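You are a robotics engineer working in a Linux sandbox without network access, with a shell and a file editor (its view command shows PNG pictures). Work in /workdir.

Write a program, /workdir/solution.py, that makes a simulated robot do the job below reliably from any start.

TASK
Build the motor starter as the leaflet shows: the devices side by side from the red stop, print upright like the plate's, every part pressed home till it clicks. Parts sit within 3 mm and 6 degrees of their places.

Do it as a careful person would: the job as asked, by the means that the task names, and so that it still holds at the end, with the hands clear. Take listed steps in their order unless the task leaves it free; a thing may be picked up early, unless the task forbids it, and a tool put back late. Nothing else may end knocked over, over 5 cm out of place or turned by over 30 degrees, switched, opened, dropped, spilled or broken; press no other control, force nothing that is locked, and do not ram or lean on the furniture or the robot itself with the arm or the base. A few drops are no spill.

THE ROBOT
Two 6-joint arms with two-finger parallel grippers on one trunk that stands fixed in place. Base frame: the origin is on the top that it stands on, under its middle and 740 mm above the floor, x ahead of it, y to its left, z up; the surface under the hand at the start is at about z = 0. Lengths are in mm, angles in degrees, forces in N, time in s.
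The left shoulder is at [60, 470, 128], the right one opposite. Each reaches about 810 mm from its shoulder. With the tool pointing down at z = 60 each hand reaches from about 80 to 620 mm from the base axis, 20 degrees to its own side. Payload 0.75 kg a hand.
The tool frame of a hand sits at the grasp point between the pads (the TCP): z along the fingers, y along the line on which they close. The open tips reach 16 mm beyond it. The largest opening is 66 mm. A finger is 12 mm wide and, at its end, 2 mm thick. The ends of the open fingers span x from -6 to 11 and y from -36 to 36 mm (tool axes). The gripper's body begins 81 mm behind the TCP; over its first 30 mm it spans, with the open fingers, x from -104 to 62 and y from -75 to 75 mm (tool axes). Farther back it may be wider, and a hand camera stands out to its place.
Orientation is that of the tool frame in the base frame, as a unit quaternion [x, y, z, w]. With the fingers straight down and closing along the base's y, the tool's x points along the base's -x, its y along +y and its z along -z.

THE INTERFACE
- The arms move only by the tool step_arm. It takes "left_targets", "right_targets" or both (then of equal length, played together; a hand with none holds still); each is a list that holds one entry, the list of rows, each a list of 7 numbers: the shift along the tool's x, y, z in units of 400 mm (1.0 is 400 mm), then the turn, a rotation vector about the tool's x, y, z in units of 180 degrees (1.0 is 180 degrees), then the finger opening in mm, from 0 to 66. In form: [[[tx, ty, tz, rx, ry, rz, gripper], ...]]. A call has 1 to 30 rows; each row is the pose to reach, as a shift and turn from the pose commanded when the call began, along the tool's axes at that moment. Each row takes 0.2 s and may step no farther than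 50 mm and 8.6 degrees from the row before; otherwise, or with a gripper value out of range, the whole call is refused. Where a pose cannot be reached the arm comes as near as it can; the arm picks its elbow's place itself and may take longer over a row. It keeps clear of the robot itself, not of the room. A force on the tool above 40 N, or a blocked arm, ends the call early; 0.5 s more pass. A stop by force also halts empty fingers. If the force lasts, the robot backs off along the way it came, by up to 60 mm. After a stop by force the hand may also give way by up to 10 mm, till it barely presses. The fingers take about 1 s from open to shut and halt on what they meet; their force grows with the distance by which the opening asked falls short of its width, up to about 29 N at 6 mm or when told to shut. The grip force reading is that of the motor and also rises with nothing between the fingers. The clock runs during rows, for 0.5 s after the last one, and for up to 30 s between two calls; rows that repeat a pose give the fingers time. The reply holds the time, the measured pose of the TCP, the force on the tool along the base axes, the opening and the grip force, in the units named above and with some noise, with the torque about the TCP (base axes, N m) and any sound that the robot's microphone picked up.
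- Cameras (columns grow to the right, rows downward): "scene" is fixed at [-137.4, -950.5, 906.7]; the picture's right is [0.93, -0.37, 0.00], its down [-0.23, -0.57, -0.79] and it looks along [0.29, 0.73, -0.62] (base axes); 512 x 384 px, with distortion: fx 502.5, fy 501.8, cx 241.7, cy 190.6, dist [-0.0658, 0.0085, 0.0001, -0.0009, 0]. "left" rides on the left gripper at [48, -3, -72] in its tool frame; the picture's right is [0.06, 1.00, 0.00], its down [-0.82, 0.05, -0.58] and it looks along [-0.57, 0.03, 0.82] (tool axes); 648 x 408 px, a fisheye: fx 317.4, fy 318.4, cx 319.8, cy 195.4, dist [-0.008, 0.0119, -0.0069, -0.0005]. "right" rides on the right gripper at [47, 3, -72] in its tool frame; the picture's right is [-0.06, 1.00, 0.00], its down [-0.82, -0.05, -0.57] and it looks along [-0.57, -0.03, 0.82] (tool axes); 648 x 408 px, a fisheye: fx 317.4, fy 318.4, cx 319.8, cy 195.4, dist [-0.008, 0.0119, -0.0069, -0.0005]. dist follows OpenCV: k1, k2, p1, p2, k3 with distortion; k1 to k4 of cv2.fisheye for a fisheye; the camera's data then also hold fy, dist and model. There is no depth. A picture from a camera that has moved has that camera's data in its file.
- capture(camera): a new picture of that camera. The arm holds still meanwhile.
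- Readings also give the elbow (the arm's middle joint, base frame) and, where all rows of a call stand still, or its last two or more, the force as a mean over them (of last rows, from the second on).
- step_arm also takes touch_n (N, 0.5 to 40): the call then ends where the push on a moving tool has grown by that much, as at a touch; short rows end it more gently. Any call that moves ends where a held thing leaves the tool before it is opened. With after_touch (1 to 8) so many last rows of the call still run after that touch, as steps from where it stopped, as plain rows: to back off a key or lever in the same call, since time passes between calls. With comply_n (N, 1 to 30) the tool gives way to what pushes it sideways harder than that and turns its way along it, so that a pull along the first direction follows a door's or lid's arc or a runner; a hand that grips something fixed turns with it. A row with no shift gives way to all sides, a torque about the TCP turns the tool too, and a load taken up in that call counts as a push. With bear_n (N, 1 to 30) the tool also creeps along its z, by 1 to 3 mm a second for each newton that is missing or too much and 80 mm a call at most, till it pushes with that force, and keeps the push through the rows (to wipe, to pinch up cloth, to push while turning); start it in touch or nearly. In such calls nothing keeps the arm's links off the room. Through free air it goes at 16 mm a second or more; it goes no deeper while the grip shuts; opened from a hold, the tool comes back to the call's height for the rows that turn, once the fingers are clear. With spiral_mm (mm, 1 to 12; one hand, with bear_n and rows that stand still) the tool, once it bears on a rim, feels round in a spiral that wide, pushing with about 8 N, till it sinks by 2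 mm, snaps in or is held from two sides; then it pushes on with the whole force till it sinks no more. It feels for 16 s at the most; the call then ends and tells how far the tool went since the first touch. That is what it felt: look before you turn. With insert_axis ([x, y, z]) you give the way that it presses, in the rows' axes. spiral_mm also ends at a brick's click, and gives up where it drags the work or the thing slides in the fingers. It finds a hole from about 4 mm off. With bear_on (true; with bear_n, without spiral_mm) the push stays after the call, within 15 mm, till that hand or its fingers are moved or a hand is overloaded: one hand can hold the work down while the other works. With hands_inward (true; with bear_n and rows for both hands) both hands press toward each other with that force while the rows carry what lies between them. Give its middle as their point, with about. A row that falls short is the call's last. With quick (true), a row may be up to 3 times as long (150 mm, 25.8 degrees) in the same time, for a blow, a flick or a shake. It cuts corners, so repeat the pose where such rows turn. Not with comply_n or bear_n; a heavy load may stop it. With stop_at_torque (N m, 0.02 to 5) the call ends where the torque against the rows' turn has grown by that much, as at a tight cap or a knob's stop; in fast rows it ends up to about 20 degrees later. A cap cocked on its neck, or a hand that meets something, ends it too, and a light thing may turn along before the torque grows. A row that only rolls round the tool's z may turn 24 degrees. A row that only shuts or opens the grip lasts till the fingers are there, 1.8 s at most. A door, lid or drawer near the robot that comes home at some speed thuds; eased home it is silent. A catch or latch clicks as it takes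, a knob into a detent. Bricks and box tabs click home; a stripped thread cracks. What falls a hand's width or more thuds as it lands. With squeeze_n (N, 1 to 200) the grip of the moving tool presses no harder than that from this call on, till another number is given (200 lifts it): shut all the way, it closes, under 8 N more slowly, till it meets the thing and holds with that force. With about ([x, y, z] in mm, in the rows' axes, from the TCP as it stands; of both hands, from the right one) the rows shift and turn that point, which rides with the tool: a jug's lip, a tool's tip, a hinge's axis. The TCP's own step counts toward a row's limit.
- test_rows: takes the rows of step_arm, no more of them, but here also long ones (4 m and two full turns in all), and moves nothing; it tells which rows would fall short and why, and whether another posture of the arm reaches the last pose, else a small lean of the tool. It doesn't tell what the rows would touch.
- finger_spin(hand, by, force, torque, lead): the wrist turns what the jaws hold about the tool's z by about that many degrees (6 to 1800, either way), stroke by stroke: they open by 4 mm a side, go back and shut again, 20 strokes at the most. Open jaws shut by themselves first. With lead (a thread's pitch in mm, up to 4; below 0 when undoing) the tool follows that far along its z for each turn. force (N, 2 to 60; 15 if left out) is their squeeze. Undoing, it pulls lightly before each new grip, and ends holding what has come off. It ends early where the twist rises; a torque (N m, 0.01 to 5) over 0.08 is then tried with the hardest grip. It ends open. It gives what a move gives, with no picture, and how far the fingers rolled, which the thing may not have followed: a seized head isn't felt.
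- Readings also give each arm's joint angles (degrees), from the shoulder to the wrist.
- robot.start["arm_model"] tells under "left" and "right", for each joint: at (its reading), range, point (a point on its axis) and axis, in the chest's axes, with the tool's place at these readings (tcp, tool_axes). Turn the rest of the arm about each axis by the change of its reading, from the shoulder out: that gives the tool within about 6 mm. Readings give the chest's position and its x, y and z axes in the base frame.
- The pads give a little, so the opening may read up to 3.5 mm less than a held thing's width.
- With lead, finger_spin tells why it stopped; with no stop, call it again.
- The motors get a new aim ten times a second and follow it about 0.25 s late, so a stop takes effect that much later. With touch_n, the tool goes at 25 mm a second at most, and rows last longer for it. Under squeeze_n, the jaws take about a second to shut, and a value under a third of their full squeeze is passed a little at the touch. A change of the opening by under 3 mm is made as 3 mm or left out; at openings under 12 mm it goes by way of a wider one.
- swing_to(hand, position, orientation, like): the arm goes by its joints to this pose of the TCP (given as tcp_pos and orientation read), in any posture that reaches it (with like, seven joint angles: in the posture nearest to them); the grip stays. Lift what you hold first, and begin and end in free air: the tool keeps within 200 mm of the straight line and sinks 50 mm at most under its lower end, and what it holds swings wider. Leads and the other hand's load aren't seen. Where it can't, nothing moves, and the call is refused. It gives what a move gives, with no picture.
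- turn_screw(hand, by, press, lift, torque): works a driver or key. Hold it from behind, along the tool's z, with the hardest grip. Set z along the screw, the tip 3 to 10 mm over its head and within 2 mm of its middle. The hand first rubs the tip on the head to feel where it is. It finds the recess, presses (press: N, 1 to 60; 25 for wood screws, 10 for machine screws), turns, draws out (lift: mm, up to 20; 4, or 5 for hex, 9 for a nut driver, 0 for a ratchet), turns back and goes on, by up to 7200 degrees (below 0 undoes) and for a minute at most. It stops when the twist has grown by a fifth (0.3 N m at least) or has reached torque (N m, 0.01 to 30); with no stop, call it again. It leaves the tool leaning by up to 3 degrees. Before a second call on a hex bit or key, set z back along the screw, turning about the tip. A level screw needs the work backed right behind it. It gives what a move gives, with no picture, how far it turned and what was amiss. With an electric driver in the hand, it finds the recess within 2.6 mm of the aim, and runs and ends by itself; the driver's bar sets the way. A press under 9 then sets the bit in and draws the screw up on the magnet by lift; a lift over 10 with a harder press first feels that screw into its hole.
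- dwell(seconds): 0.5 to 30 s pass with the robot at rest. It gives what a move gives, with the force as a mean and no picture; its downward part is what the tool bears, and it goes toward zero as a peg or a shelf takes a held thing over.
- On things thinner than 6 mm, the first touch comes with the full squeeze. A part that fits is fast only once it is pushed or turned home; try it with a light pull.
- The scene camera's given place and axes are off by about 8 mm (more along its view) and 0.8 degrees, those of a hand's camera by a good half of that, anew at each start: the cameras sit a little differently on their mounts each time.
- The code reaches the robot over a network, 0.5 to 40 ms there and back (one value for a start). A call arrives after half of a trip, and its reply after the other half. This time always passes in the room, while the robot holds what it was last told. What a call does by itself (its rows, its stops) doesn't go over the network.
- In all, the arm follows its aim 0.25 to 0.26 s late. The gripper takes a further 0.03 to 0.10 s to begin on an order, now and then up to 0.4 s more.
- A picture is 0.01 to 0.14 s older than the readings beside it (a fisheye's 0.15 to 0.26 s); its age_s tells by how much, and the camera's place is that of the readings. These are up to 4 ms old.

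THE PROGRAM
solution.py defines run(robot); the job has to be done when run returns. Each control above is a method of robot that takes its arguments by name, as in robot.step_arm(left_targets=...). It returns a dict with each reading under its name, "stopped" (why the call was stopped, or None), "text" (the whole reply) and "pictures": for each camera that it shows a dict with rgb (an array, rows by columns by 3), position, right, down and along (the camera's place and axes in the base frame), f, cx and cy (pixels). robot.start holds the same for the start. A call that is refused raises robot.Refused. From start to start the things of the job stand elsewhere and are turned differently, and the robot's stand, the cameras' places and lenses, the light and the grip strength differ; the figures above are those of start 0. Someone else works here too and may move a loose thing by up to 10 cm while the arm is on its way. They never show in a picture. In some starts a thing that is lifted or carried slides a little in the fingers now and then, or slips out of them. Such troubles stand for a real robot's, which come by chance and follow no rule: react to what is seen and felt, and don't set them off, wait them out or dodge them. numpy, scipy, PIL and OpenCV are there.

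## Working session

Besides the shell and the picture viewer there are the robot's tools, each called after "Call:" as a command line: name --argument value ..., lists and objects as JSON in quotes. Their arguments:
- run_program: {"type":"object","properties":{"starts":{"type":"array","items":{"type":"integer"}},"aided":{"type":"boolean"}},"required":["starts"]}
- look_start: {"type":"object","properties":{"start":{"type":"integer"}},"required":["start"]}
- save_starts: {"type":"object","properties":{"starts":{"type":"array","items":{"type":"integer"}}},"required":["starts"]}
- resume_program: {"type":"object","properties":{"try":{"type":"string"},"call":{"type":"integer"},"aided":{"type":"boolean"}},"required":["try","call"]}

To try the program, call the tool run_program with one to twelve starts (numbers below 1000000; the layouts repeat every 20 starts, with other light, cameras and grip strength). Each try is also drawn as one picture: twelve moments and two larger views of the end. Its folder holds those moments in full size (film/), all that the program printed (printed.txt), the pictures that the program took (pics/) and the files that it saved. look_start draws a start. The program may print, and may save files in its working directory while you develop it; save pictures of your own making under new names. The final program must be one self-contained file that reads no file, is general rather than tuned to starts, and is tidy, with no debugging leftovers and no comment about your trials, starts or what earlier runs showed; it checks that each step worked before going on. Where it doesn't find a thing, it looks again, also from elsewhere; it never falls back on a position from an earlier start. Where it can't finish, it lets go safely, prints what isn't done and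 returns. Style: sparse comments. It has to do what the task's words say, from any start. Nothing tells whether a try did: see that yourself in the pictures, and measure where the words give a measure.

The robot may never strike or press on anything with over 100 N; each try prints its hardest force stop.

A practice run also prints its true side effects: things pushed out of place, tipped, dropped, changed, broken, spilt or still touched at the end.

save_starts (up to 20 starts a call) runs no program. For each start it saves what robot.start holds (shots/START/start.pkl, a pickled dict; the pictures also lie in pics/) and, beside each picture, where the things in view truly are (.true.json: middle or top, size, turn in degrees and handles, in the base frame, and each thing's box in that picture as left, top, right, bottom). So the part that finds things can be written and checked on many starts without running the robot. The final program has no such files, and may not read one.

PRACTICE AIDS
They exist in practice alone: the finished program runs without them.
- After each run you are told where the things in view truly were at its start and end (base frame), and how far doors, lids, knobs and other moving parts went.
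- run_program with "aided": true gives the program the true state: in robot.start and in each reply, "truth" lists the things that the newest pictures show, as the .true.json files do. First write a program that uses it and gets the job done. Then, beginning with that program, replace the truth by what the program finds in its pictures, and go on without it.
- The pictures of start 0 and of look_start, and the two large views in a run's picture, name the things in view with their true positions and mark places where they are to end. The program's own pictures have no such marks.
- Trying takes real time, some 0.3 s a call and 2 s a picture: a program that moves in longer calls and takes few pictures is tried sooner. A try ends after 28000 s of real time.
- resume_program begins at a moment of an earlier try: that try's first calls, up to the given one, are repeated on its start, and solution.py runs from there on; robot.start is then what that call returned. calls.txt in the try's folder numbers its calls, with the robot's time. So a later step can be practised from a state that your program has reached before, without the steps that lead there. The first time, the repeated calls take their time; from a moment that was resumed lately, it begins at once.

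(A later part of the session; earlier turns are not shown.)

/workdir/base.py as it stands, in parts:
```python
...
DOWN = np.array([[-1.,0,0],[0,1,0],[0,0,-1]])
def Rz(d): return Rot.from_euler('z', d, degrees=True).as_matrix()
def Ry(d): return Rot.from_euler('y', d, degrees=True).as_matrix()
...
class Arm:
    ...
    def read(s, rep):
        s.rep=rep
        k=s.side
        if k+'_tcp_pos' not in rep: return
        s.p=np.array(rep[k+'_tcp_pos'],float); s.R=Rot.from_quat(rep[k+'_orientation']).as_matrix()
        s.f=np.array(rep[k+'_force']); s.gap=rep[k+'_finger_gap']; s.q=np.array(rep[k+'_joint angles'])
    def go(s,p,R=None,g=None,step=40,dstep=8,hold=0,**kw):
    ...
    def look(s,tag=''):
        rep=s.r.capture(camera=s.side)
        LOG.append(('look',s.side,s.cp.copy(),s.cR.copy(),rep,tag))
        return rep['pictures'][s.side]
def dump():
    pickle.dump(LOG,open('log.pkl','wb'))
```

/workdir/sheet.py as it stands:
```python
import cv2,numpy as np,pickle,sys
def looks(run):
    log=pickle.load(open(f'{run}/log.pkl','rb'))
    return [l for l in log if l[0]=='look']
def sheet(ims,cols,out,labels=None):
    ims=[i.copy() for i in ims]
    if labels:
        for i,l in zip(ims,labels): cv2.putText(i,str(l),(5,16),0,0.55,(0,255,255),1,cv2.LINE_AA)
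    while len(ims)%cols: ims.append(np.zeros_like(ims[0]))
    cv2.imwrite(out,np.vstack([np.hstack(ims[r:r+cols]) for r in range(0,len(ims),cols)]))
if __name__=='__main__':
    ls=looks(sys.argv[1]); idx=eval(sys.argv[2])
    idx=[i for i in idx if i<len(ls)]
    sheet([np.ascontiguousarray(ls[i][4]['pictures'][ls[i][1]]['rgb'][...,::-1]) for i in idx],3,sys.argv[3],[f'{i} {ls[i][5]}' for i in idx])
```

View /workdir/tmp/a.png

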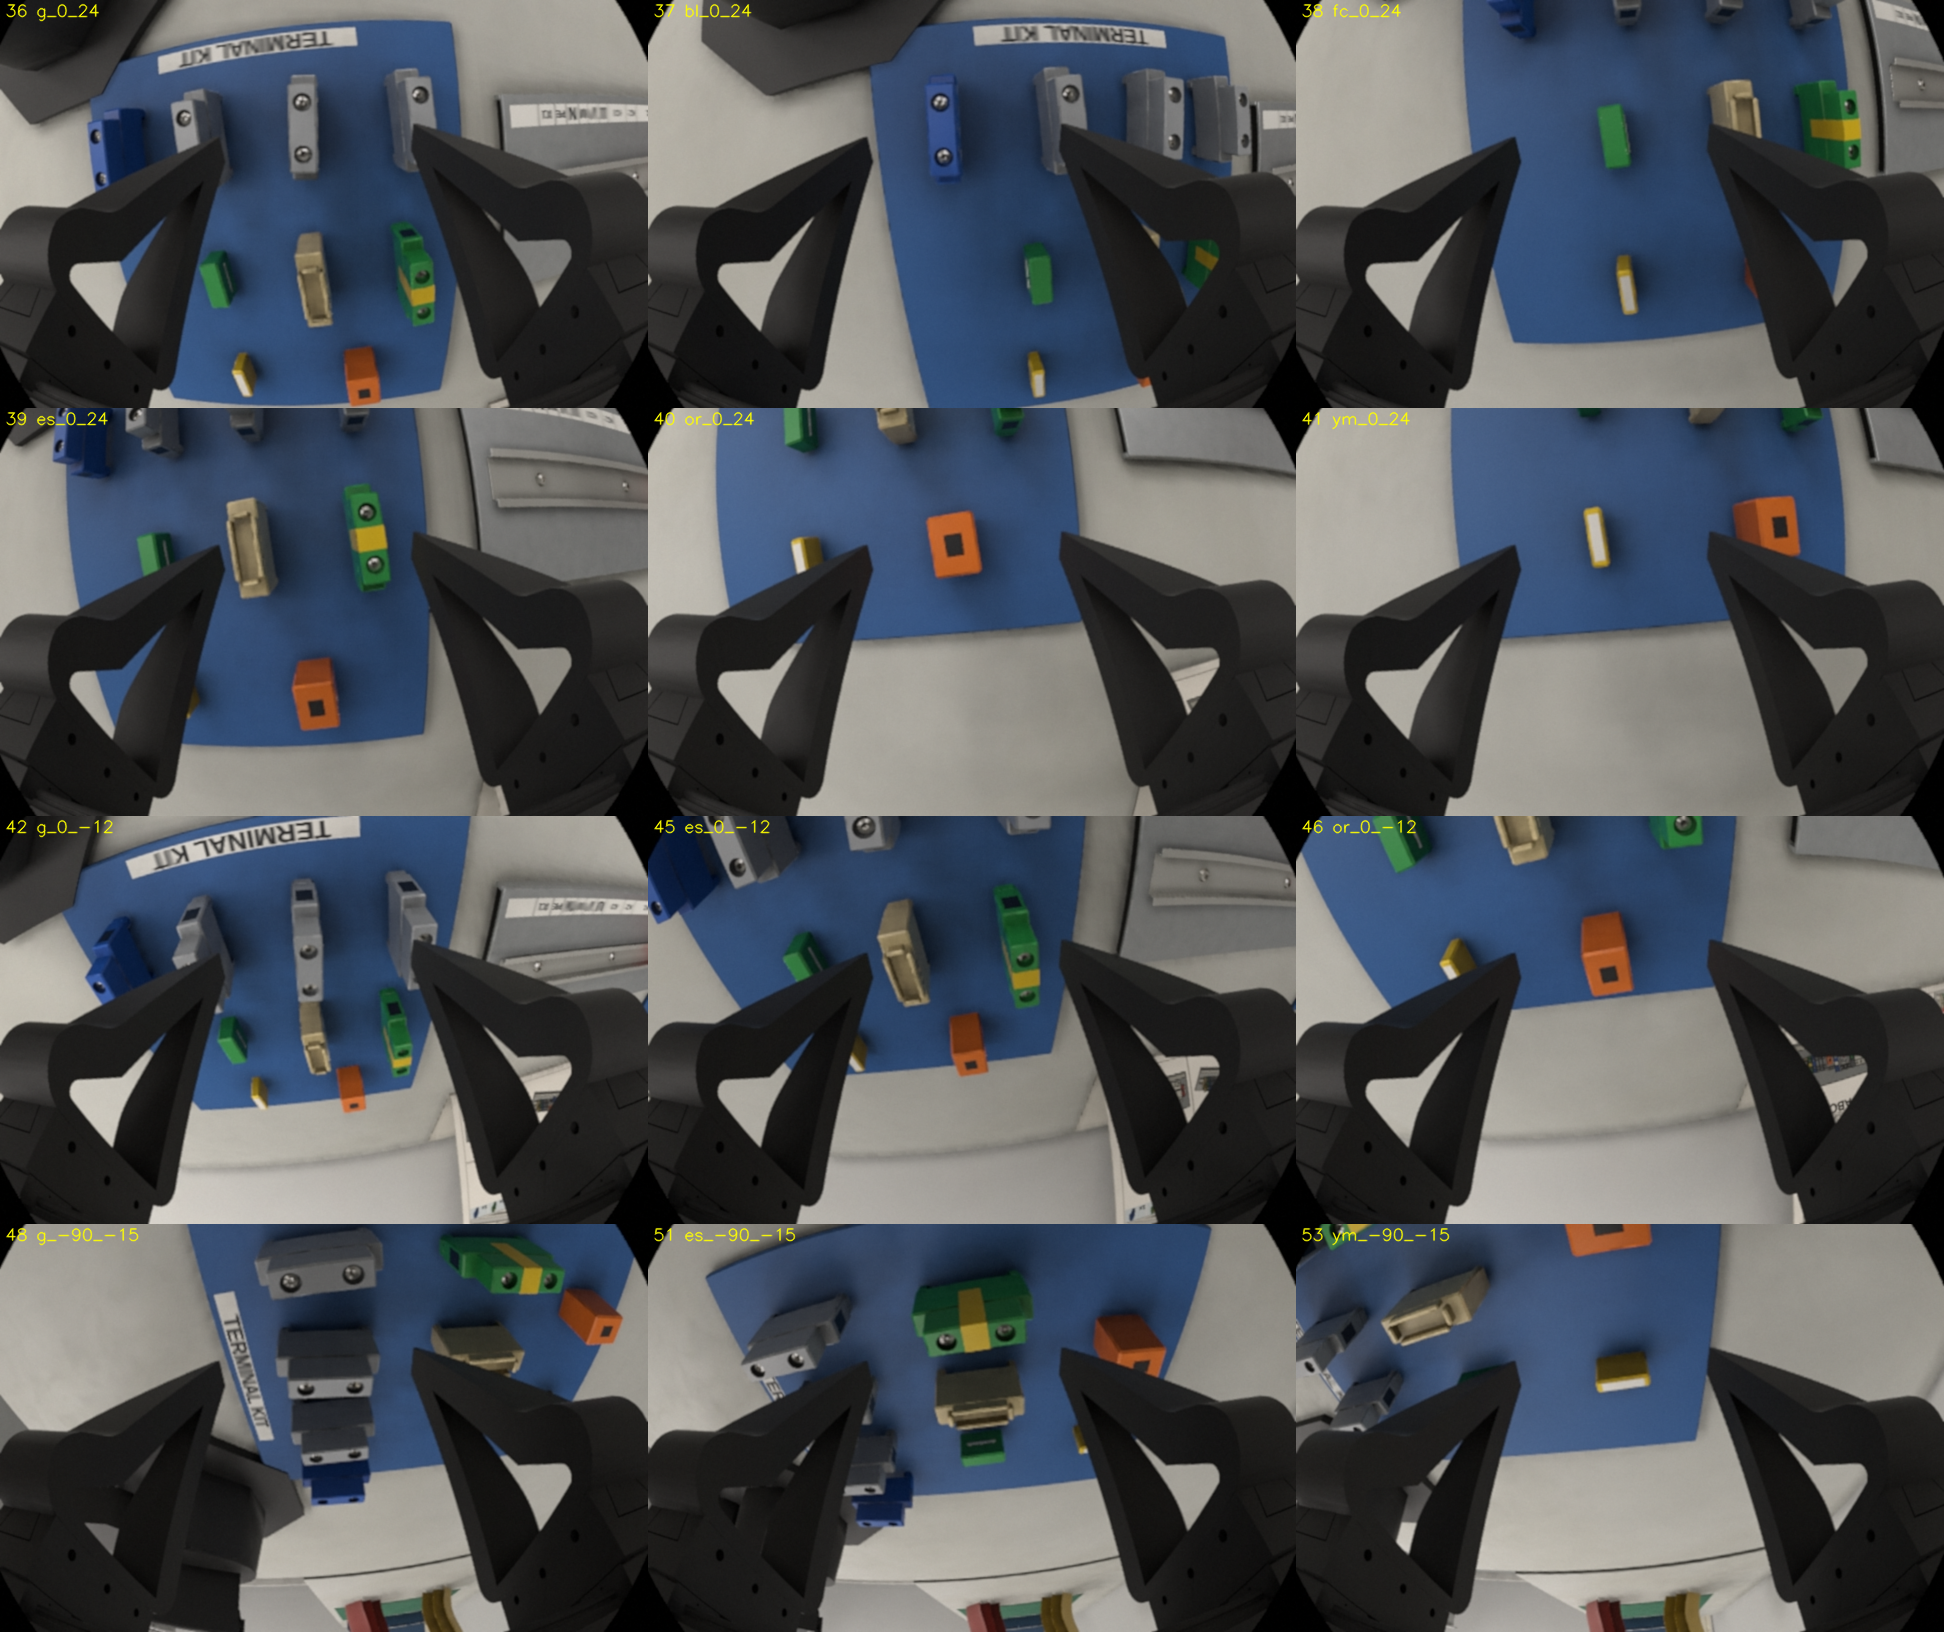

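View /workdir/tmp/b.png

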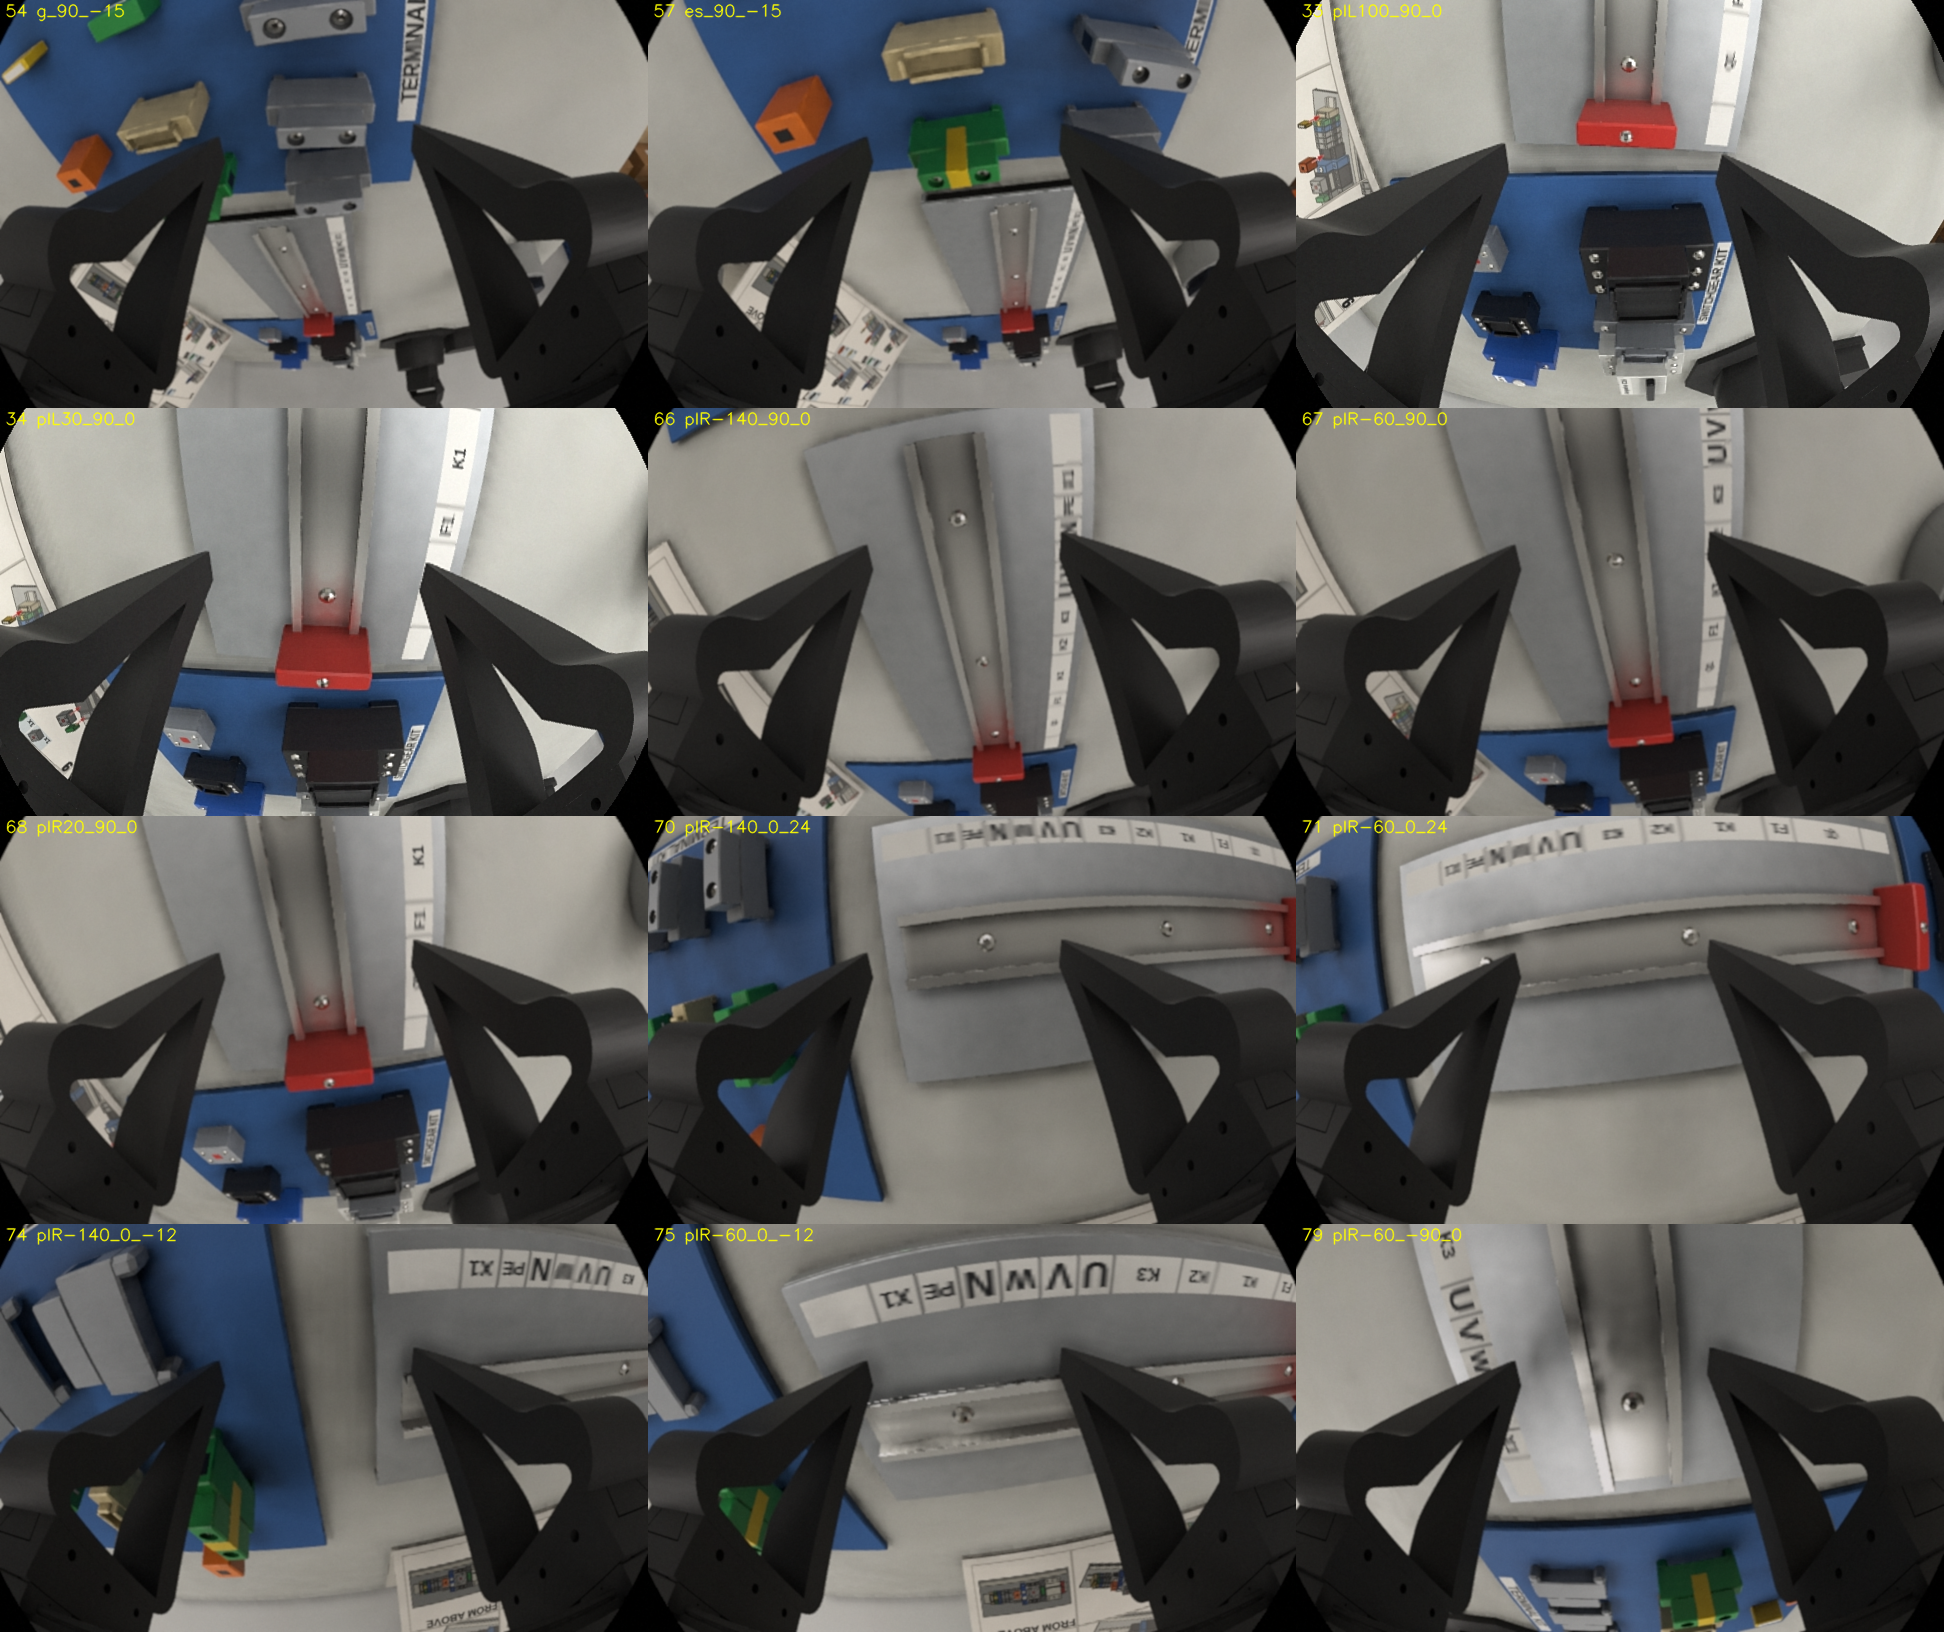

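```bash
cd /workdir; cat > e3.py <<'EOF'
def run(robot):
    L=Arm(robot,'left'); R=Arm(robot,'right')
    t0=time.time()
    np.set_printoptions(precision=2,suppress=True)
    for A,y in ((L,100),(R,-100)):
        A.go([200,y*3,200],Ry(20)@DOWN)
        A.go([120,y*2,120],Ry(20)@DOWN)
        for g in (66,50,36,22,0):
            A.go(A.cp,g=g,hold=3)
            print(A.side,g,A.gap,A.rep[A.side+'_gripper_force'])
            A.look(f'gap{g}')
        A.go([200,y*3,200],DOWN,g=66)
    R.go([270,-100,150],Rz(90)@DOWN)
    R.go([270,-100,80],hold=3)
    def show(tag):
        print(tag,R.rep['t'],R.p-[270,-100,80],'cmd',R.cp-[270,-100,80],'rot',Rot.from_matrix(R.R@R.cR.T).as_rotvec(degrees=True),'F',R.f)
    show('arr')
    for i in range(2):
        R.read(robot.dwell(seconds=2)); show('dwell')
    for ax in range(3):
        for d in [1]*6+[-2]*6+[2]*3:
            R.go(R.cp+np.eye(3)[ax]*d); show(f'{ax} {d}')
    print(time.time()-t0)
    dump()
EOF
cat base.py e3.py > solution.py
```

```text
(no output)
```

Call:
run_program --starts '[8,18]' --aided true

```text
start 8: the program ran to its end; ended at 68 s after 75 calls; force stops 0; side effects: none; picture: runs/004_start8/film.png
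truly, at the start (base frame, mm): circuit breaker middle [225.0, 350.0, 44.0], turned -84.0 degrees; fuse holder middle [229.0, 275.0, 43.0], turned -91.0 degrees; rail contactor middle [233.0, 204.0, 42.0], turned -85.0 degrees; blue timer middle [354.0, 369.0, 42.0], turned -89.0 degrees; relay socket middle [358.0, 307.0, 27.0], turned -82.0 degrees; grey terminal middle [218.0, -256.0, 31.0], turned -96.0 degrees; grey terminal middle [210.0, -308.0, 31.0], turned -103.0 degrees; grey terminal middle [201.0, -359.0, 31.0], turned -97.0 degrees; blue terminal middle [193.0, -412.0, 31.0], turned -101.0 degrees; earth terminal middle [302.0, -270.0, 31.0], turned -94.0 degrees; end stop middle [293.0, -324.0, 27.0], turned -96.0 degrees; fuse carrier middle [284.0, -384.0, 19.0], turned -95.0 degrees; auxiliary block middle [362.0, 225.0, 20.0], turned -83.0 degrees; orange relay middle [379.0, -313.0, 25.0], turned -95.0 degrees; yellow marker middle [366.0, -397.0, 19.0], turned -95.0 degrees; mounting plate middle [270.0, -25.0, 24.0], turned -90.0 degrees
truly, at the end (base frame, mm): circuit breaker middle [225.0, 350.0, 44.0], turned -84.0 degrees; fuse holder middle [229.0, 275.0, 43.0], turned -91.0 degrees; rail contactor middle [233.0, 204.0, 42.0], turned -85.0 degrees; blue timer middle [354.0, 369.0, 42.0], turned -89.0 degrees; relay socket middle [358.0, 307.0, 27.0], turned -82.0 degrees; grey terminal middle [218.0, -256.0, 31.0], turned -96.0 degrees; grey terminal middle [210.0, -308.0, 31.0], turned -103.0 degrees; grey terminal middle [201.0, -359.0, 31.0], turned -97.0 degrees; blue terminal middle [193.0, -412.0, 31.0], turned -101.0 degrees; earth terminal middle [302.0, -270.0, 31.0], turned -94.0 degrees; end stop middle [293.0, -324.0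, 27.0], turned -96.0 degrees; fuse carrier middle [284.0, -384.0, 19.0], turned -95.0 degrees; auxiliary block middle [362.0, 225.0, 20.0], turned -83.0 degrees; orange relay middle [379.0, -313.0, 25.0], turned -95.0 degrees; mounting plate middle [270.0, -25.0, 24.0], turned -90.0 degrees; switchgear kit board middle [297.0, 284.0, 4.0], turned -87.0 degrees
 -1.8]
1 1 47.0 [-2.1 -1.  -1.4] cmd [ 0.  2. -0.] rot [-0.16  0.    0.  ] F [-2.7 -4.8 -1.9]
1 1 47.7 [-1.2  0.1  0.4] cmd [ 0.  3. -0.] rot [ 0.08 -0.08  0.  ] F [-3.3 -6.6 -1. ]
1 1 48.5 [-1.1  0.3  0.5] cmd [ 0.  4. -0.] rot [ 0.08 -0.08  0.  ] F [-2.4 -4.9  0.6]
1 1 49.2 [-0.7  1.2  0.4] cmd [ 0.  5. -0.] rot [ 0.16 -0.16  0.  ] F [-3.8 -6.  -1.1]
1 1 49.9 [0.1 2.1 1.8] cmd [ 0.  6. -0.] rot [ 0.24 -0.24  0.  ] F [-3.7 -7.4 -1.4]
1 -2 50.7 [0.3 2.6 1.8] cmd [ 0.  4. -0.] rot [ 0.32 -0.32  0.  ] F [-1.  -1.7  0.6]
1 -2 51.4 [0.4 3.2 1.7] cmd [ 0.  2. -0.] rot [ 0.41 -0.24  0.  ] F [1.  2.7 0.8]
1 -2 52.2 [0.1 2.1 0.6] cmd [ 0.  0. -0.] rot [ 0.32 -0.32  0.  ] F [1.5 4.7 0.6]
1 -2 52.9 [-0.8  0.1 -1.9] cmd [ 0. -2. -0.] rot [-0.   -0.16  0.  ] F [2.6 6.1 0.6]
1 -2 53.7 [-0.1 -2.5 -3.8] cmd [ 0. -4. -0.] rot [-0.32  0.    0.  ] F [4.  6.8 0. ]
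1 -2 54.4 [-0.9 -3.6 -3.3] cmd [ 0. -6. -0.] rot [-0.16  0.    0.  ] F [ 4.2  8.  -0.2]
1 2 55.2 [-0.2 -4.1 -3.3] cmd [ 0. -4. -0.] rot [-0.16  0.    0.  ] F [ 1.7  3.3 -0.7]
1 2 55.9 [-0.4 -4.5 -3.2] cmd [ 0. -2. -0.] rot [-0.32  0.    0.  ] F [-1.5 -1.7 -2.2]
1 2 56.7 [ 0.  -3.8 -2.3] cmd [ 0.  0. -0.] rot [-0.16  0.    0.  ] F [-1.9 -4.5 -2.3]
2 1 57.4 [ 0.2 -3.3 -1.1] cmd [0. 0. 1.] rot [-0.16  0.    0.  ] F [-2.2 -4.5 -1.3]
2 1 58.1 [ 0.2 -3.2 -0.2] cmd [0. 0. 2.] rot [-0.32  0.    0.  ] F [-2.3 -3.3 -2.7]
2 1 58.9 [ 0.  -3.4 -0.1] cmd [0. 0. 3.] rot [-0.32  0.    0.  ] F [-2.4 -3.6 -2.6]
2 1 59.6 [ 0.3 -2.9  0.6] cmd [0. 0. 4.] rot [-0.32  0.    0.  ] F [-1.  -3.7 -0.8]
2 1 60.4 [ 0.2 -3.2  0.9] cmd [0. 0. 5.] rot [-0.41  0.08  0.  ] F [-1.  -3.  -1.9]
2 1 61.1 [ 0.1 -3.7  1.3] cmd [0. 0. 6.] rot [-0.49  0.16  0.  ] F [-1.3 -2.4 -3. ]
2 -2 61.9 [ 0.3 -3.3  1.5] cmd [0. 0. 4.] rot [-0.41  0.08  0.  ] F [-1.4 -2.1 -1.6]
2 -2 62.6 [ 1.  -1.7  1.6] cmd [0. 0. 2.] rot [-0.   -0.16  0.  ] F [ 0.  -1.5  0.6]
2 -2 63.4 [ 1.2 -1.2  1.6] cmd [ 0.  0. -0.] rot [ 0.08 -0.24  0.  ] F [-0.4 -1.8  0.7]
2 -2 64.1 [ 1.9 -0.3  1.5] cmd [ 0.  0. -2.] rot [ 0.41 -0.41  0.  ] F [ 0.4 -0.7  1.1]
2 -2 64.9 [2.3 0.9 1.3] cmd [ 0.  0. -4.] rot [ 0.65 -0.49  0.  ] F [0.7 0.  2.5]
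2 -2 65.6 [2.5 0.8 0.1] cmd [ 0.  0. -6.] rot [ 0.81 -0.65  0.  ] F [1.  0.5 3.2]
2 2 66.4 [ 1.9 -0.2 -0.3] cmd [ 0.  0. -4.] rot [ 0.49 -0.49  0.  ] F [-0.4 -1.   0.6]
2 2 67.1 [ 1.1 -1.  -0.3] cmd [ 0.  0. -2.] rot [ 0.32 -0.32  0.  ] F [-0.6 -2.1 -0.1]
2 2 67.9 [ 0.7 -2.2 -0.2] cmd [ 0.  0. -0.] rot [ 0.08 -0.08  0.  ] F [-0.6 -1.7 -0.6]
59.37166094779968

start 18: the program ran to its end; ended at 67 s after 75 calls; force stops 0; side effects: none; picture: runs/004_start18/film.png
truly, at the start (base frame, mm): circuit breaker middle [254.0, 360.0, 44.0], turned -88.0 degrees; fuse holder middle [253.0, 285.0, 43.0], turned -95.0 degrees; rail contactor middle [252.0, 214.0, 42.0], turned -89.0 degrees; blue timer middle [385.0, 371.0, 42.0], turned -93.0 degrees; relay socket middle [384.0, 309.0, 27.0], turned -86.0 degrees; grey terminal middle [224.0, -247.0, 31.0], turned -90.0 degrees; grey terminal middle [221.0, -299.0, 31.0], turned -97.0 degrees; grey terminal middle [218.0, -351.0, 31.0], turned -91.0 degrees; blue terminal middle [215.0, -405.0, 31.0], turned -95.0 degrees; earth terminal middle [308.0, -252.0, 31.0], turned -88.0 degrees; end stop middle [305.0, -307.0, 27.0], turned -90.0 degrees; fuse carrier middle [302.0, -367.0, 19.0], turned -89.0 degrees; auxiliary block middle [383.0, 227.0, 20.0], turned -87.0 degrees; orange relay middle [390.0, -287.0, 25.0], turned -89.0 degrees; yellow marker middle [385.0, -371.0, 19.0], turned -89.0 degrees; mounting plate middle [270.0, -25.0, 24.0], turned -90.0 degrees
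truly, at the end (base frame, mm): circuit breaker middle [254.0, 360.0, 44.0], turned -88.0 degrees; fuse holder middle [253.0, 285.0, 43.0], turned -95.0 degrees; rail contactor middle [252.0, 214.0, 42.0], turned -89.0 degrees; blue timer middle [385.0, 371.0, 42.0], turned -93.0 degrees; relay socket middle [384.0, 309.0, 27.0], turned -86.0 degrees; grey terminal middle [224.0, -247.0, 31.0], turned -90.0 degrees; grey terminal middle [221.0, -299.0, 31.0], turned -97.0 degrees; grey terminal middle [218.0, -351.0, 31.0], turned -91.0 degrees; blue terminal middle [215.0, -405.0, 31.0], turned -95.0 degrees; earth terminal middle [308.0, -252.0, 31.0], turned -88.0 degrees; auxiliary block middle [383.0, 227.0, 20.0], turned -87.0 degrees; orange relay middle [390.0, -287.0, 25.0], turned -89.0 degrees; yellow marker middle [385.0, -371.0, 19.0], turned -89.0 degrees; mounting plate middle [270.0, -25.0, 24.0], turned -90.0 degrees; switchgear kit board middle [321.0, 289.0, 4.0], turned -91.0 degrees; terminal kit board middle [299.0, -332.0, 4.0], turned -93.0 degrees
1.5 -3.3 -1.4]
1 1 46.8 [-2.  -0.6  0. ] cmd [ 0.  2. -0.] rot [-0.16 -0.16 -0.16] F [-2.3 -5.2 -1.3]
1 1 47.5 [-1.6  0.1  0.8] cmd [ 0.  3. -0.] rot [ 0.   -0.32 -0.16] F [-3.4 -6.5 -1.2]
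1 1 48.2 [-0.8  1.5  1.2] cmd [ 0.  4. -0.] rot [ 0.   -0.32 -0.16] F [-4.1 -6.8 -1. ]
1 1 49.0 [-0.8  1.7  1.2] cmd [ 0.  5. -0.] rot [ 0.   -0.32 -0.16] F [-3.7 -6.4 -1.1]
1 1 49.7 [-0.1  3.   2. ] cmd [ 0.  6. -0.] rot [ 0.   -0.32 -0.16] F [-3.1 -6.3 -1. ]
1 -2 50.4 [0.2 3.5 2. ] cmd [ 0.  4. -0.] rot [ 0.16 -0.32 -0.16] F [-0.4 -1.3  1.9]
1 -2 51.2 [0.4 3.9 1.9] cmd [ 0.  2. -0.] rot [ 0.24 -0.41 -0.16] F [1.2 3.4 1.7]
1 -2 51.9 [-0.5  2.3 -0.1] cmd [ 0.  0. -0.] rot [ 0.   -0.32 -0.16] F [2.8 5.1 0.2]
1 -2 52.7 [-0.6  0.1 -2.4] cmd [ 0. -2. -0.] rot [-0.24 -0.24 -0.16] F [ 3.2  7.  -0.6]
1 -2 53.4 [-0.7 -2.1 -3.7] cmd [ 0. -4. -0.] rot [-0.41 -0.08 -0.16] F [3.1 6.7 0.5]
1 -2 54.1 [-0.6 -4.1 -2.7] cmd [ 0. -6. -0.] rot [-0.24 -0.08 -0.16] F [ 3.9  7.7 -1. ]
1 2 54.9 [-0.6 -4.2 -2.7] cmd [ 0. -4. -0.] rot [-0.24 -0.08 -0.16] F [ 0.5  1.6 -0.6]
1 2 55.6 [-0.7 -4.4 -2.6] cmd [ 0. -2. -0.] rot [-0.41 -0.08 -0.16] F [-2.6 -2.5 -2.5]
1 2 56.4 [ 0.1 -3.  -0.6] cmd [ 0.  0. -0.] rot [-0.24 -0.08 -0.08] F [-2.1 -5.4 -1.9]
2 1 57.1 [ 0.1 -3.  -0.5] cmd [0. 0. 1.] rot [-0.24 -0.08 -0.08] F [-2.2 -3.7 -1.6]
2 1 57.8 [-0.1 -3.3 -0.2] cmd [0. 0. 2.] rot [-0.41 -0.08 -0.16] F [-1.9 -4.5 -2.8]
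2 1 58.6 [-0.4 -3.2  0.3] cmd [0. 0. 3.] rot [-0.41 -0.08 -0.16] F [-0.5 -2.9 -2.9]
2 1 59.3 [-0.6 -3.6  0.5] cmd [0. 0. 4.] rot [-0.49  0.   -0.16] F [-1.4 -3.3 -2.3]
2 1 60.0 [-0.2 -3.   1.7] cmd [0. 0. 5.] rot [-0.49  0.   -0.16] F [-2.2 -3.9 -2.5]
2 1 60.8 [-0.1 -2.9  1.9] cmd [0. 0. 6.] rot [-0.49  0.   -0.16] F [-2.  -4.6 -2.6]
2 -2 61.5 [-0.1 -2.7  2. ] cmd [0. 0. 4.] rot [-0.49  0.   -0.16] F [-0.2 -2.  -0.9]
2 -2 62.3 [ 0.4 -2.   2.1] cmd [0. 0. 2.] rot [-0.16 -0.16 -0.08] F [ 0.5  0.1 -0.3]
2 -2 63.0 [ 1.1 -1.1  2.2] cmd [ 0.  0. -0.] rot [ 0.   -0.32 -0.08] F [0.  0.  0.4]
2 -2 63.8 [ 1.3 -0.1  2.2] cmd [ 0.  0. -2.] rot [ 0.32 -0.49 -0.16] F [0.2 0.4 1.8]
2 -2 64.5 [2.1 0.9 2.2] cmd [ 0.  0. -4.] rot [ 0.57 -0.57 -0.16] F [0.7 1.5 2.2]
2 -2 65.2 [2.3 1.3 1. ] cmd [ 0.  0. -6.] rot [ 0.73 -0.73 -0.16] F [1.  1.5 2. ]
2 2 66.0 [2.2 1.2 0.8] cmd [ 0.  0. -4.] rot [ 0.73 -0.73 -0.16] F [0.7 1.1 1.5]
2 2 66.7 [1.9 0.6 0.8] cmd [ 0.  0. -2.] rot [ 0.49 -0.65 -0.16] F [0.3 0.7 0.5]
2 2 67.4 [ 0.9 -0.7  0.6] cmd [ 0.  0. -0.] rot [ 0.08 -0.41 -0.16] F [-0.3 -0.1 -0.1]
56.770997047424316
```

```bash
cd /workdir; head -36 runs/004_start8/printed.txt; python3 sheet.py runs/004_start18 "range(10)" tmp/a.png
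```

```text
left 66 66.0 0.1
left 50 50.1 0.1
left 36 36.0 0.0
left 22 21.9 0.0
left 0 0.0 20.8
right 66 66.0 0.1
right 50 50.1 0.1
right 36 36.0 0.0
right 22 21.9 0.2
right 0 0.0 21.0
arr 29.2 [3.6 0.2 7.7] cmd [ 0.  0. -0.] rot [ 0.65 -0.49 -0.16] F [0.7 1.3 2.2]
dwell 31.7 [ 3.4 -0.1  7. ] cmd [ 0.  0. -0.] rot [ 0.57 -0.41 -0.16] F [-0.5  1.   2.7]
dwell 34.3 [ 3.1 -0.3  6.5] cmd [ 0.  0. -0.] rot [ 0.57 -0.41 -0.16] F [0.9 0.1 1.8]
0 1 35.0 [3.4 0.  6.3] cmd [ 1.  0. -0.] rot [ 0.57 -0.41 -0.16] F [-0.7  0.4  1.8]
0 1 35.8 [ 3.  -0.3  5.6] cmd [ 2.  0. -0.] rot [ 0.57 -0.41  0.  ] F [-0.9 -1.6  0.8]
0 1 36.5 [ 2.9 -0.2  3.6] cmd [ 3.  0. -0.] rot [ 0.32 -0.32  0.  ] F [-0.9 -2.6  1. ]
0 1 37.3 [3.2 0.1 3.6] cmd [ 4.  0. -0.] rot [ 0.41 -0.24  0.  ] F [-1.2 -2.7  0.4]
0 1 38.0 [ 3.6 -0.1  3.6] cmd [ 5.  0. -0.] rot [ 0.41 -0.24  0.  ] F [-2.5 -3.5  0.4]
0 1 38.8 [ 3.8 -0.4  2.4] cmd [ 6.  0. -0.] rot [ 0.32 -0.16  0.  ] F [-3.3 -4.4 -0.2]
0 -2 39.5 [ 4.  -0.2  2.3] cmd [ 4.  0. -0.] rot [ 0.32 -0.32  0.  ] F [0.  0.5 2. ]
0 -2 40.2 [4.  0.  2.3] cmd [ 2.  0. -0.] rot [ 0.32 -0.32  0.  ] F [0.8 0.9 1.4]
0 -2 41.0 [3.1 0.7 2. ] cmd [ 0.  0. -0.] rot [ 0.41 -0.24  0.  ] F [2.4 3.1 1.2]
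0 -2 41.7 [0.7 0.  0. ] cmd [-2.  0. -0.] rot [ 0.08 -0.24  0.  ] F [2.7 4.  0.8]
0 -2 42.5 [-0.5 -0.6 -1.3] cmd [-4.  0. -0.] rot [-0.   -0.16  0.  ] F [4.5 5.2 1.1]
0 -2 43.2 [-2.8  0.3 -2.1] cmd [-6.  0. -0.] rot [-0.   -0.16  0.  ] F [4.8 6.5 0.3]
0 2 44.0 [-3.3 -0.5 -3. ] cmd [-4.  0. -0.] rot [-0.08 -0.08  0.  ] F [ 2.2  2.7 -0.4]
0 2 44.7 [-3.5 -0.9 -2.9] cmd [-2.  0. -0.] rot [-0.16  0.    0.  ] F [-0.3  0.5 -1.9]
0 2 45.5 [-2.8 -1.6 -2.8] cmd [ 0.  0. -0.] rot [-0.32  0.16  0.  ] F [-1.6 -1.4 -2.2]
1 1 46.2 [-2.4 -1.4 -1.9] cmd [ 0.  1. -0.] rot [-0.32  0.    0.  ] F [-3.7 -4.2 -1.8]
1 1 47.0 [-2.1 -1.  -1.4] cmd [ 0.  2. -0.] rot [-0.16  0.    0.  ] F [-2.7 -4.8 -1.9]
1 1 47.7 [-1.2  0.1  0.4] cmd [ 0.  3. -0.] rot [ 0.08 -0.08  0.  ] F [-3.3 -6.6 -1. ]
1 1 48.5 [-1.1  0.3  0.5] cmd [ 0.  4. -0.] rot [ 0.08 -0.08  0.  ] F [-2.4 -4.9  0.6]
1 1 49.2 [-0.7  1.2  0.4] cmd [ 0.  5. -0.] rot [ 0.16 -0.16  0.  ] F [-3.8 -6.  -1.1]
1 1 49.9 [0.1 2.1 1.8] cmd [ 0.  6. -0.] rot [ 0.24 -0.24  0.  ] F [-3.7 -7.4 -1.4]
1 -2 50.7 [0.3 2.6 1.8] cmd [ 0.  4. -0.] rot [ 0.32 -0.32  0.  ] F [-1.  -1.7  0.6]
1 -2 51.4 [0.4 3.2 1.7] cmd [ 0.  2. -0.] rot [ 0.41 -0.24  0.  ] F [1.  2.7 0.8]
```

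View /workdir/tmp/a.png

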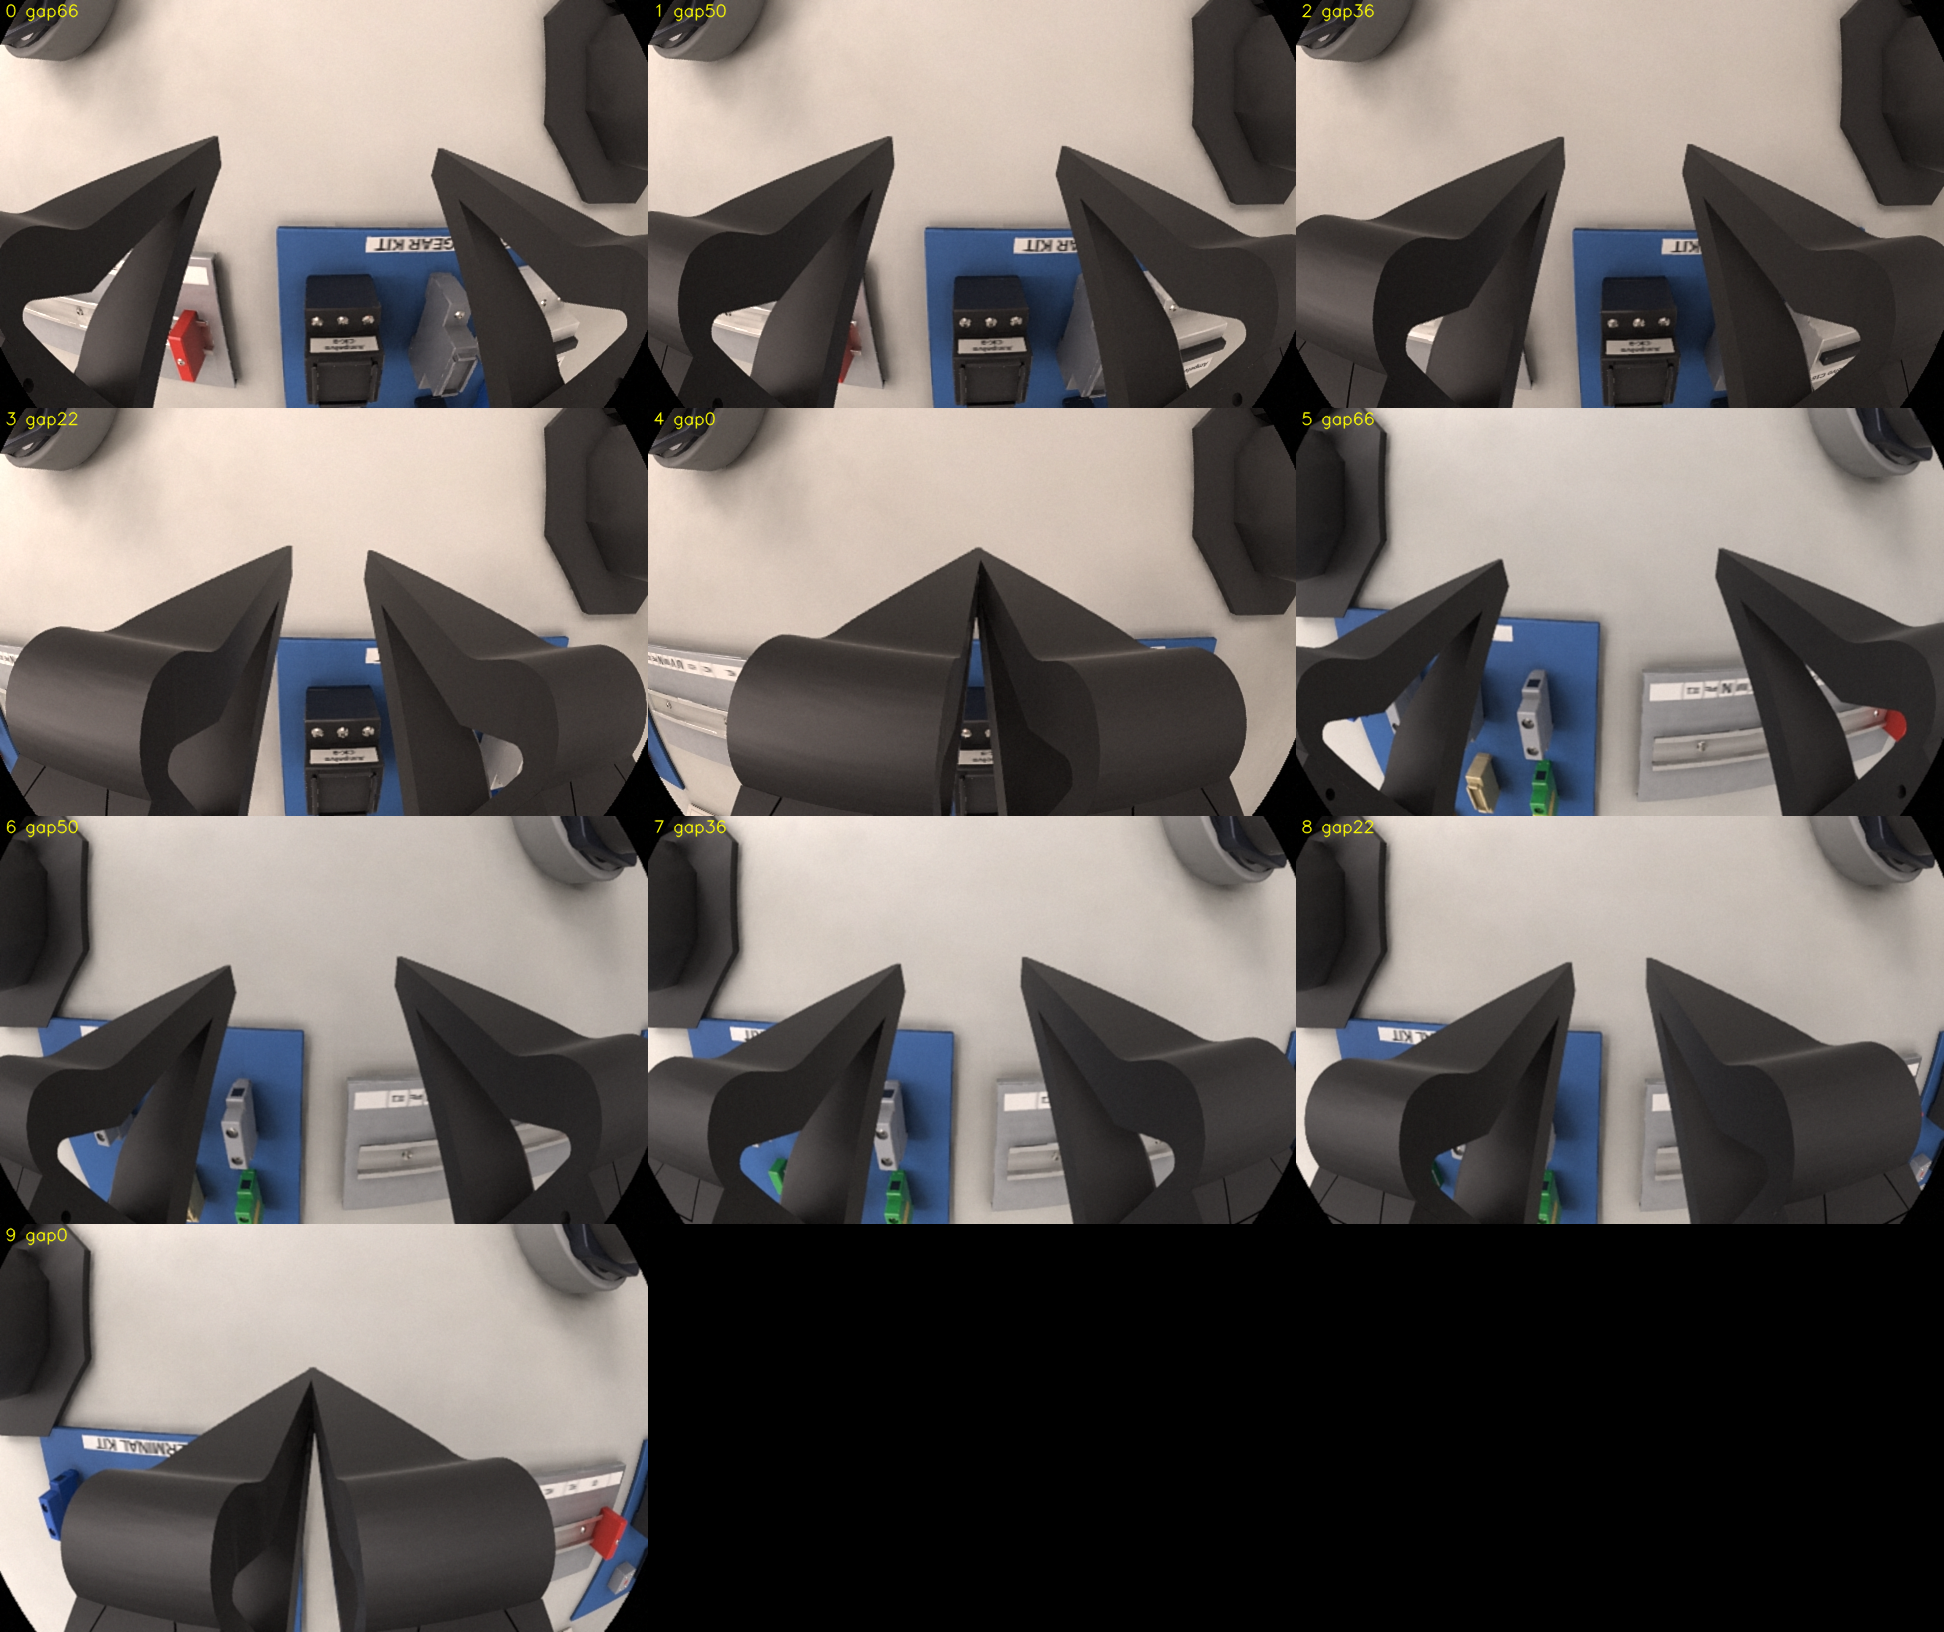

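```bash
cd /workdir; python3 -c "
import pickle,glob
seen={}
for f in glob.glob('runs/*/log.pkl'):
    for l in pickle.load(open(f,'rb')):
        for t in l[4].get('truth',[]):
            seen.setdefault((f,t['name']),t)
for k,v in seen.items():
    if 'board' in k[1] or 'leaf' in k[1] or 'plate' in k[1]: print(k[0],v)
print(set(k[1] for k in seen))
"
python3 -c "
import cv2,numpy as np
from sheet import *
ls=looks('runs/003_start3')
def c(i,x0,y0,x1,y1,g=0.7):
    im=ls[i][4]['pictures'][ls[i][1]]['rgb'][y0:y1,x0:x1,::-1]
    im=(255*(im/255.)**g).astype(np.uint8)
    return cv2.resize(im,None,fx=3.5,fy=3.5,interpolation=cv2.INTER_CUBIC)
ims=[c(12,210,40,410,240),c(13,220,70,420,270),c(14,210,50,410,250),c(2,200,30,400,230,.5),c(1,200,30,400,230),c(4,230,50,430,250,.5)]
sheet(ims,3,'tmp/a.png')
ims=[c(74,10,0,210,200),c(51,230,10,430,210),c(39,210,40,410,240),c(57,200,0,400,200),c(48,230,0,430,200),c(34,230,120,430,320)]
sheet(ims,3,'tmp/b.png')
"
```

```text
runs/004_start18/log.pkl {'name': 'mounting plate', 'centre': [270.0, -25.0, 24.0], 'size': [300.0, 136.0, 48.0], 'yaw': -90.0, 'tilt': 0, 'foot_top_z': [0.0, 48.0]}
runs/004_start18/log.pkl {'name': 'terminal kit board', 'centre': [299.0, -332.0, 4.0], 'size': [240.0, 280.0, 8.0], 'yaw': -93.0, 'tilt': 0, 'foot_top_z': [0.0, 8.0]}
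runs/004_start18/log.pkl {'name': 'switchgear kit board', 'centre': [321.0, 289.0, 4.0], 'size': [240.0, 280.0, 8.0], 'yaw': -91.0, 'tilt': 0, 'foot_top_z': [0.0, 8.0]}
runs/002_start0/log.pkl {'name': 'mounting plate', 'centre': [270.0, -25.0, 24.0], 'size': [300.0, 136.0, 48.0], 'yaw': -90.0, 'tilt': 0, 'foot_top_z': [0.0, 48.0]}
runs/002_start0/log.pkl {'name': 'motor starter leaflet', 'centre': [583.0, -29.0, 133.0], 'size': [420.0, 193.0, 265.0], 'yaw': -90.0, 'tilt': 0, 'foot_top_z': [0.0, 265.0]}
runs/002_start0/log.pkl {'name': 'terminal kit board', 'centre': [309.0, -331.0, 4.0], 'size': [240.0, 280.0, 8.0], 'yaw': -96.0, 'tilt': 0, 'foot_top_z': [0.0, 8.0]}
runs/004_start8/log.pkl {'name': 'switchgear kit board', 'centre': [297.0, 284.0, 4.0], 'size': [240.0, 280.0, 8.0], 'yaw': -87.0, 'tilt': 0, 'foot_top_z': [0.0, 8.0]}
runs/004_start8/log.pkl {'name': 'terminal kit board', 'centre': [284.0, -348.0, 4.0], 'size': [240.0, 280.0, 8.0], 'yaw': -99.0, 'tilt': 0, 'foot_top_z': [0.0, 8.0]}
runs/004_start8/log.pkl {'name': 'mounting plate', 'centre': [270.0, -25.0, 24.0], 'size': [300.0, 136.0, 48.0], 'yaw': -90.0, 'tilt': 0, 'foot_top_z': [0.0, 48.0]}
runs/003_start3/log.pkl {'name': 'mounting plate', 'centre': [270.0, -25.0, 24.0], 'size': [300.0, 136.0, 48.0], 'yaw': -90.0, 'tilt': 0, 'foot_top_z': [0.0, 48.0]}
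runs/003_start3/log.pkl {'name': 'terminal kit board', 'centre': [289.0, -328.0, 4.0], 'size': [240.0, 280.0, 8.0], 'yaw': -93.0, 'tilt': 0, 'foot_top_z': [0.0, 8.0]}
runs/003_start3/log.pkl {'name': 'switchgear kit board', 'centre': [316.0, 271.0, 4.0], 'size': [240.0, 280.0, 8.0], 'yaw': -86.0, 'tilt': 0, 'foot_top_z': [0.0, 8.0]}
{'terminal kit board', 'end stop', 'circuit breaker', 'rail contactor', 'relay socket', 'motor starter leaflet', 'yellow marker', 'orange relay', 'earth terminal', 'switchgear kit board', 'mounting plate', 'fuse carrier', 'grey terminal', 'fuse holder', 'auxiliary block', 'blue terminal', 'blue timer'}
```

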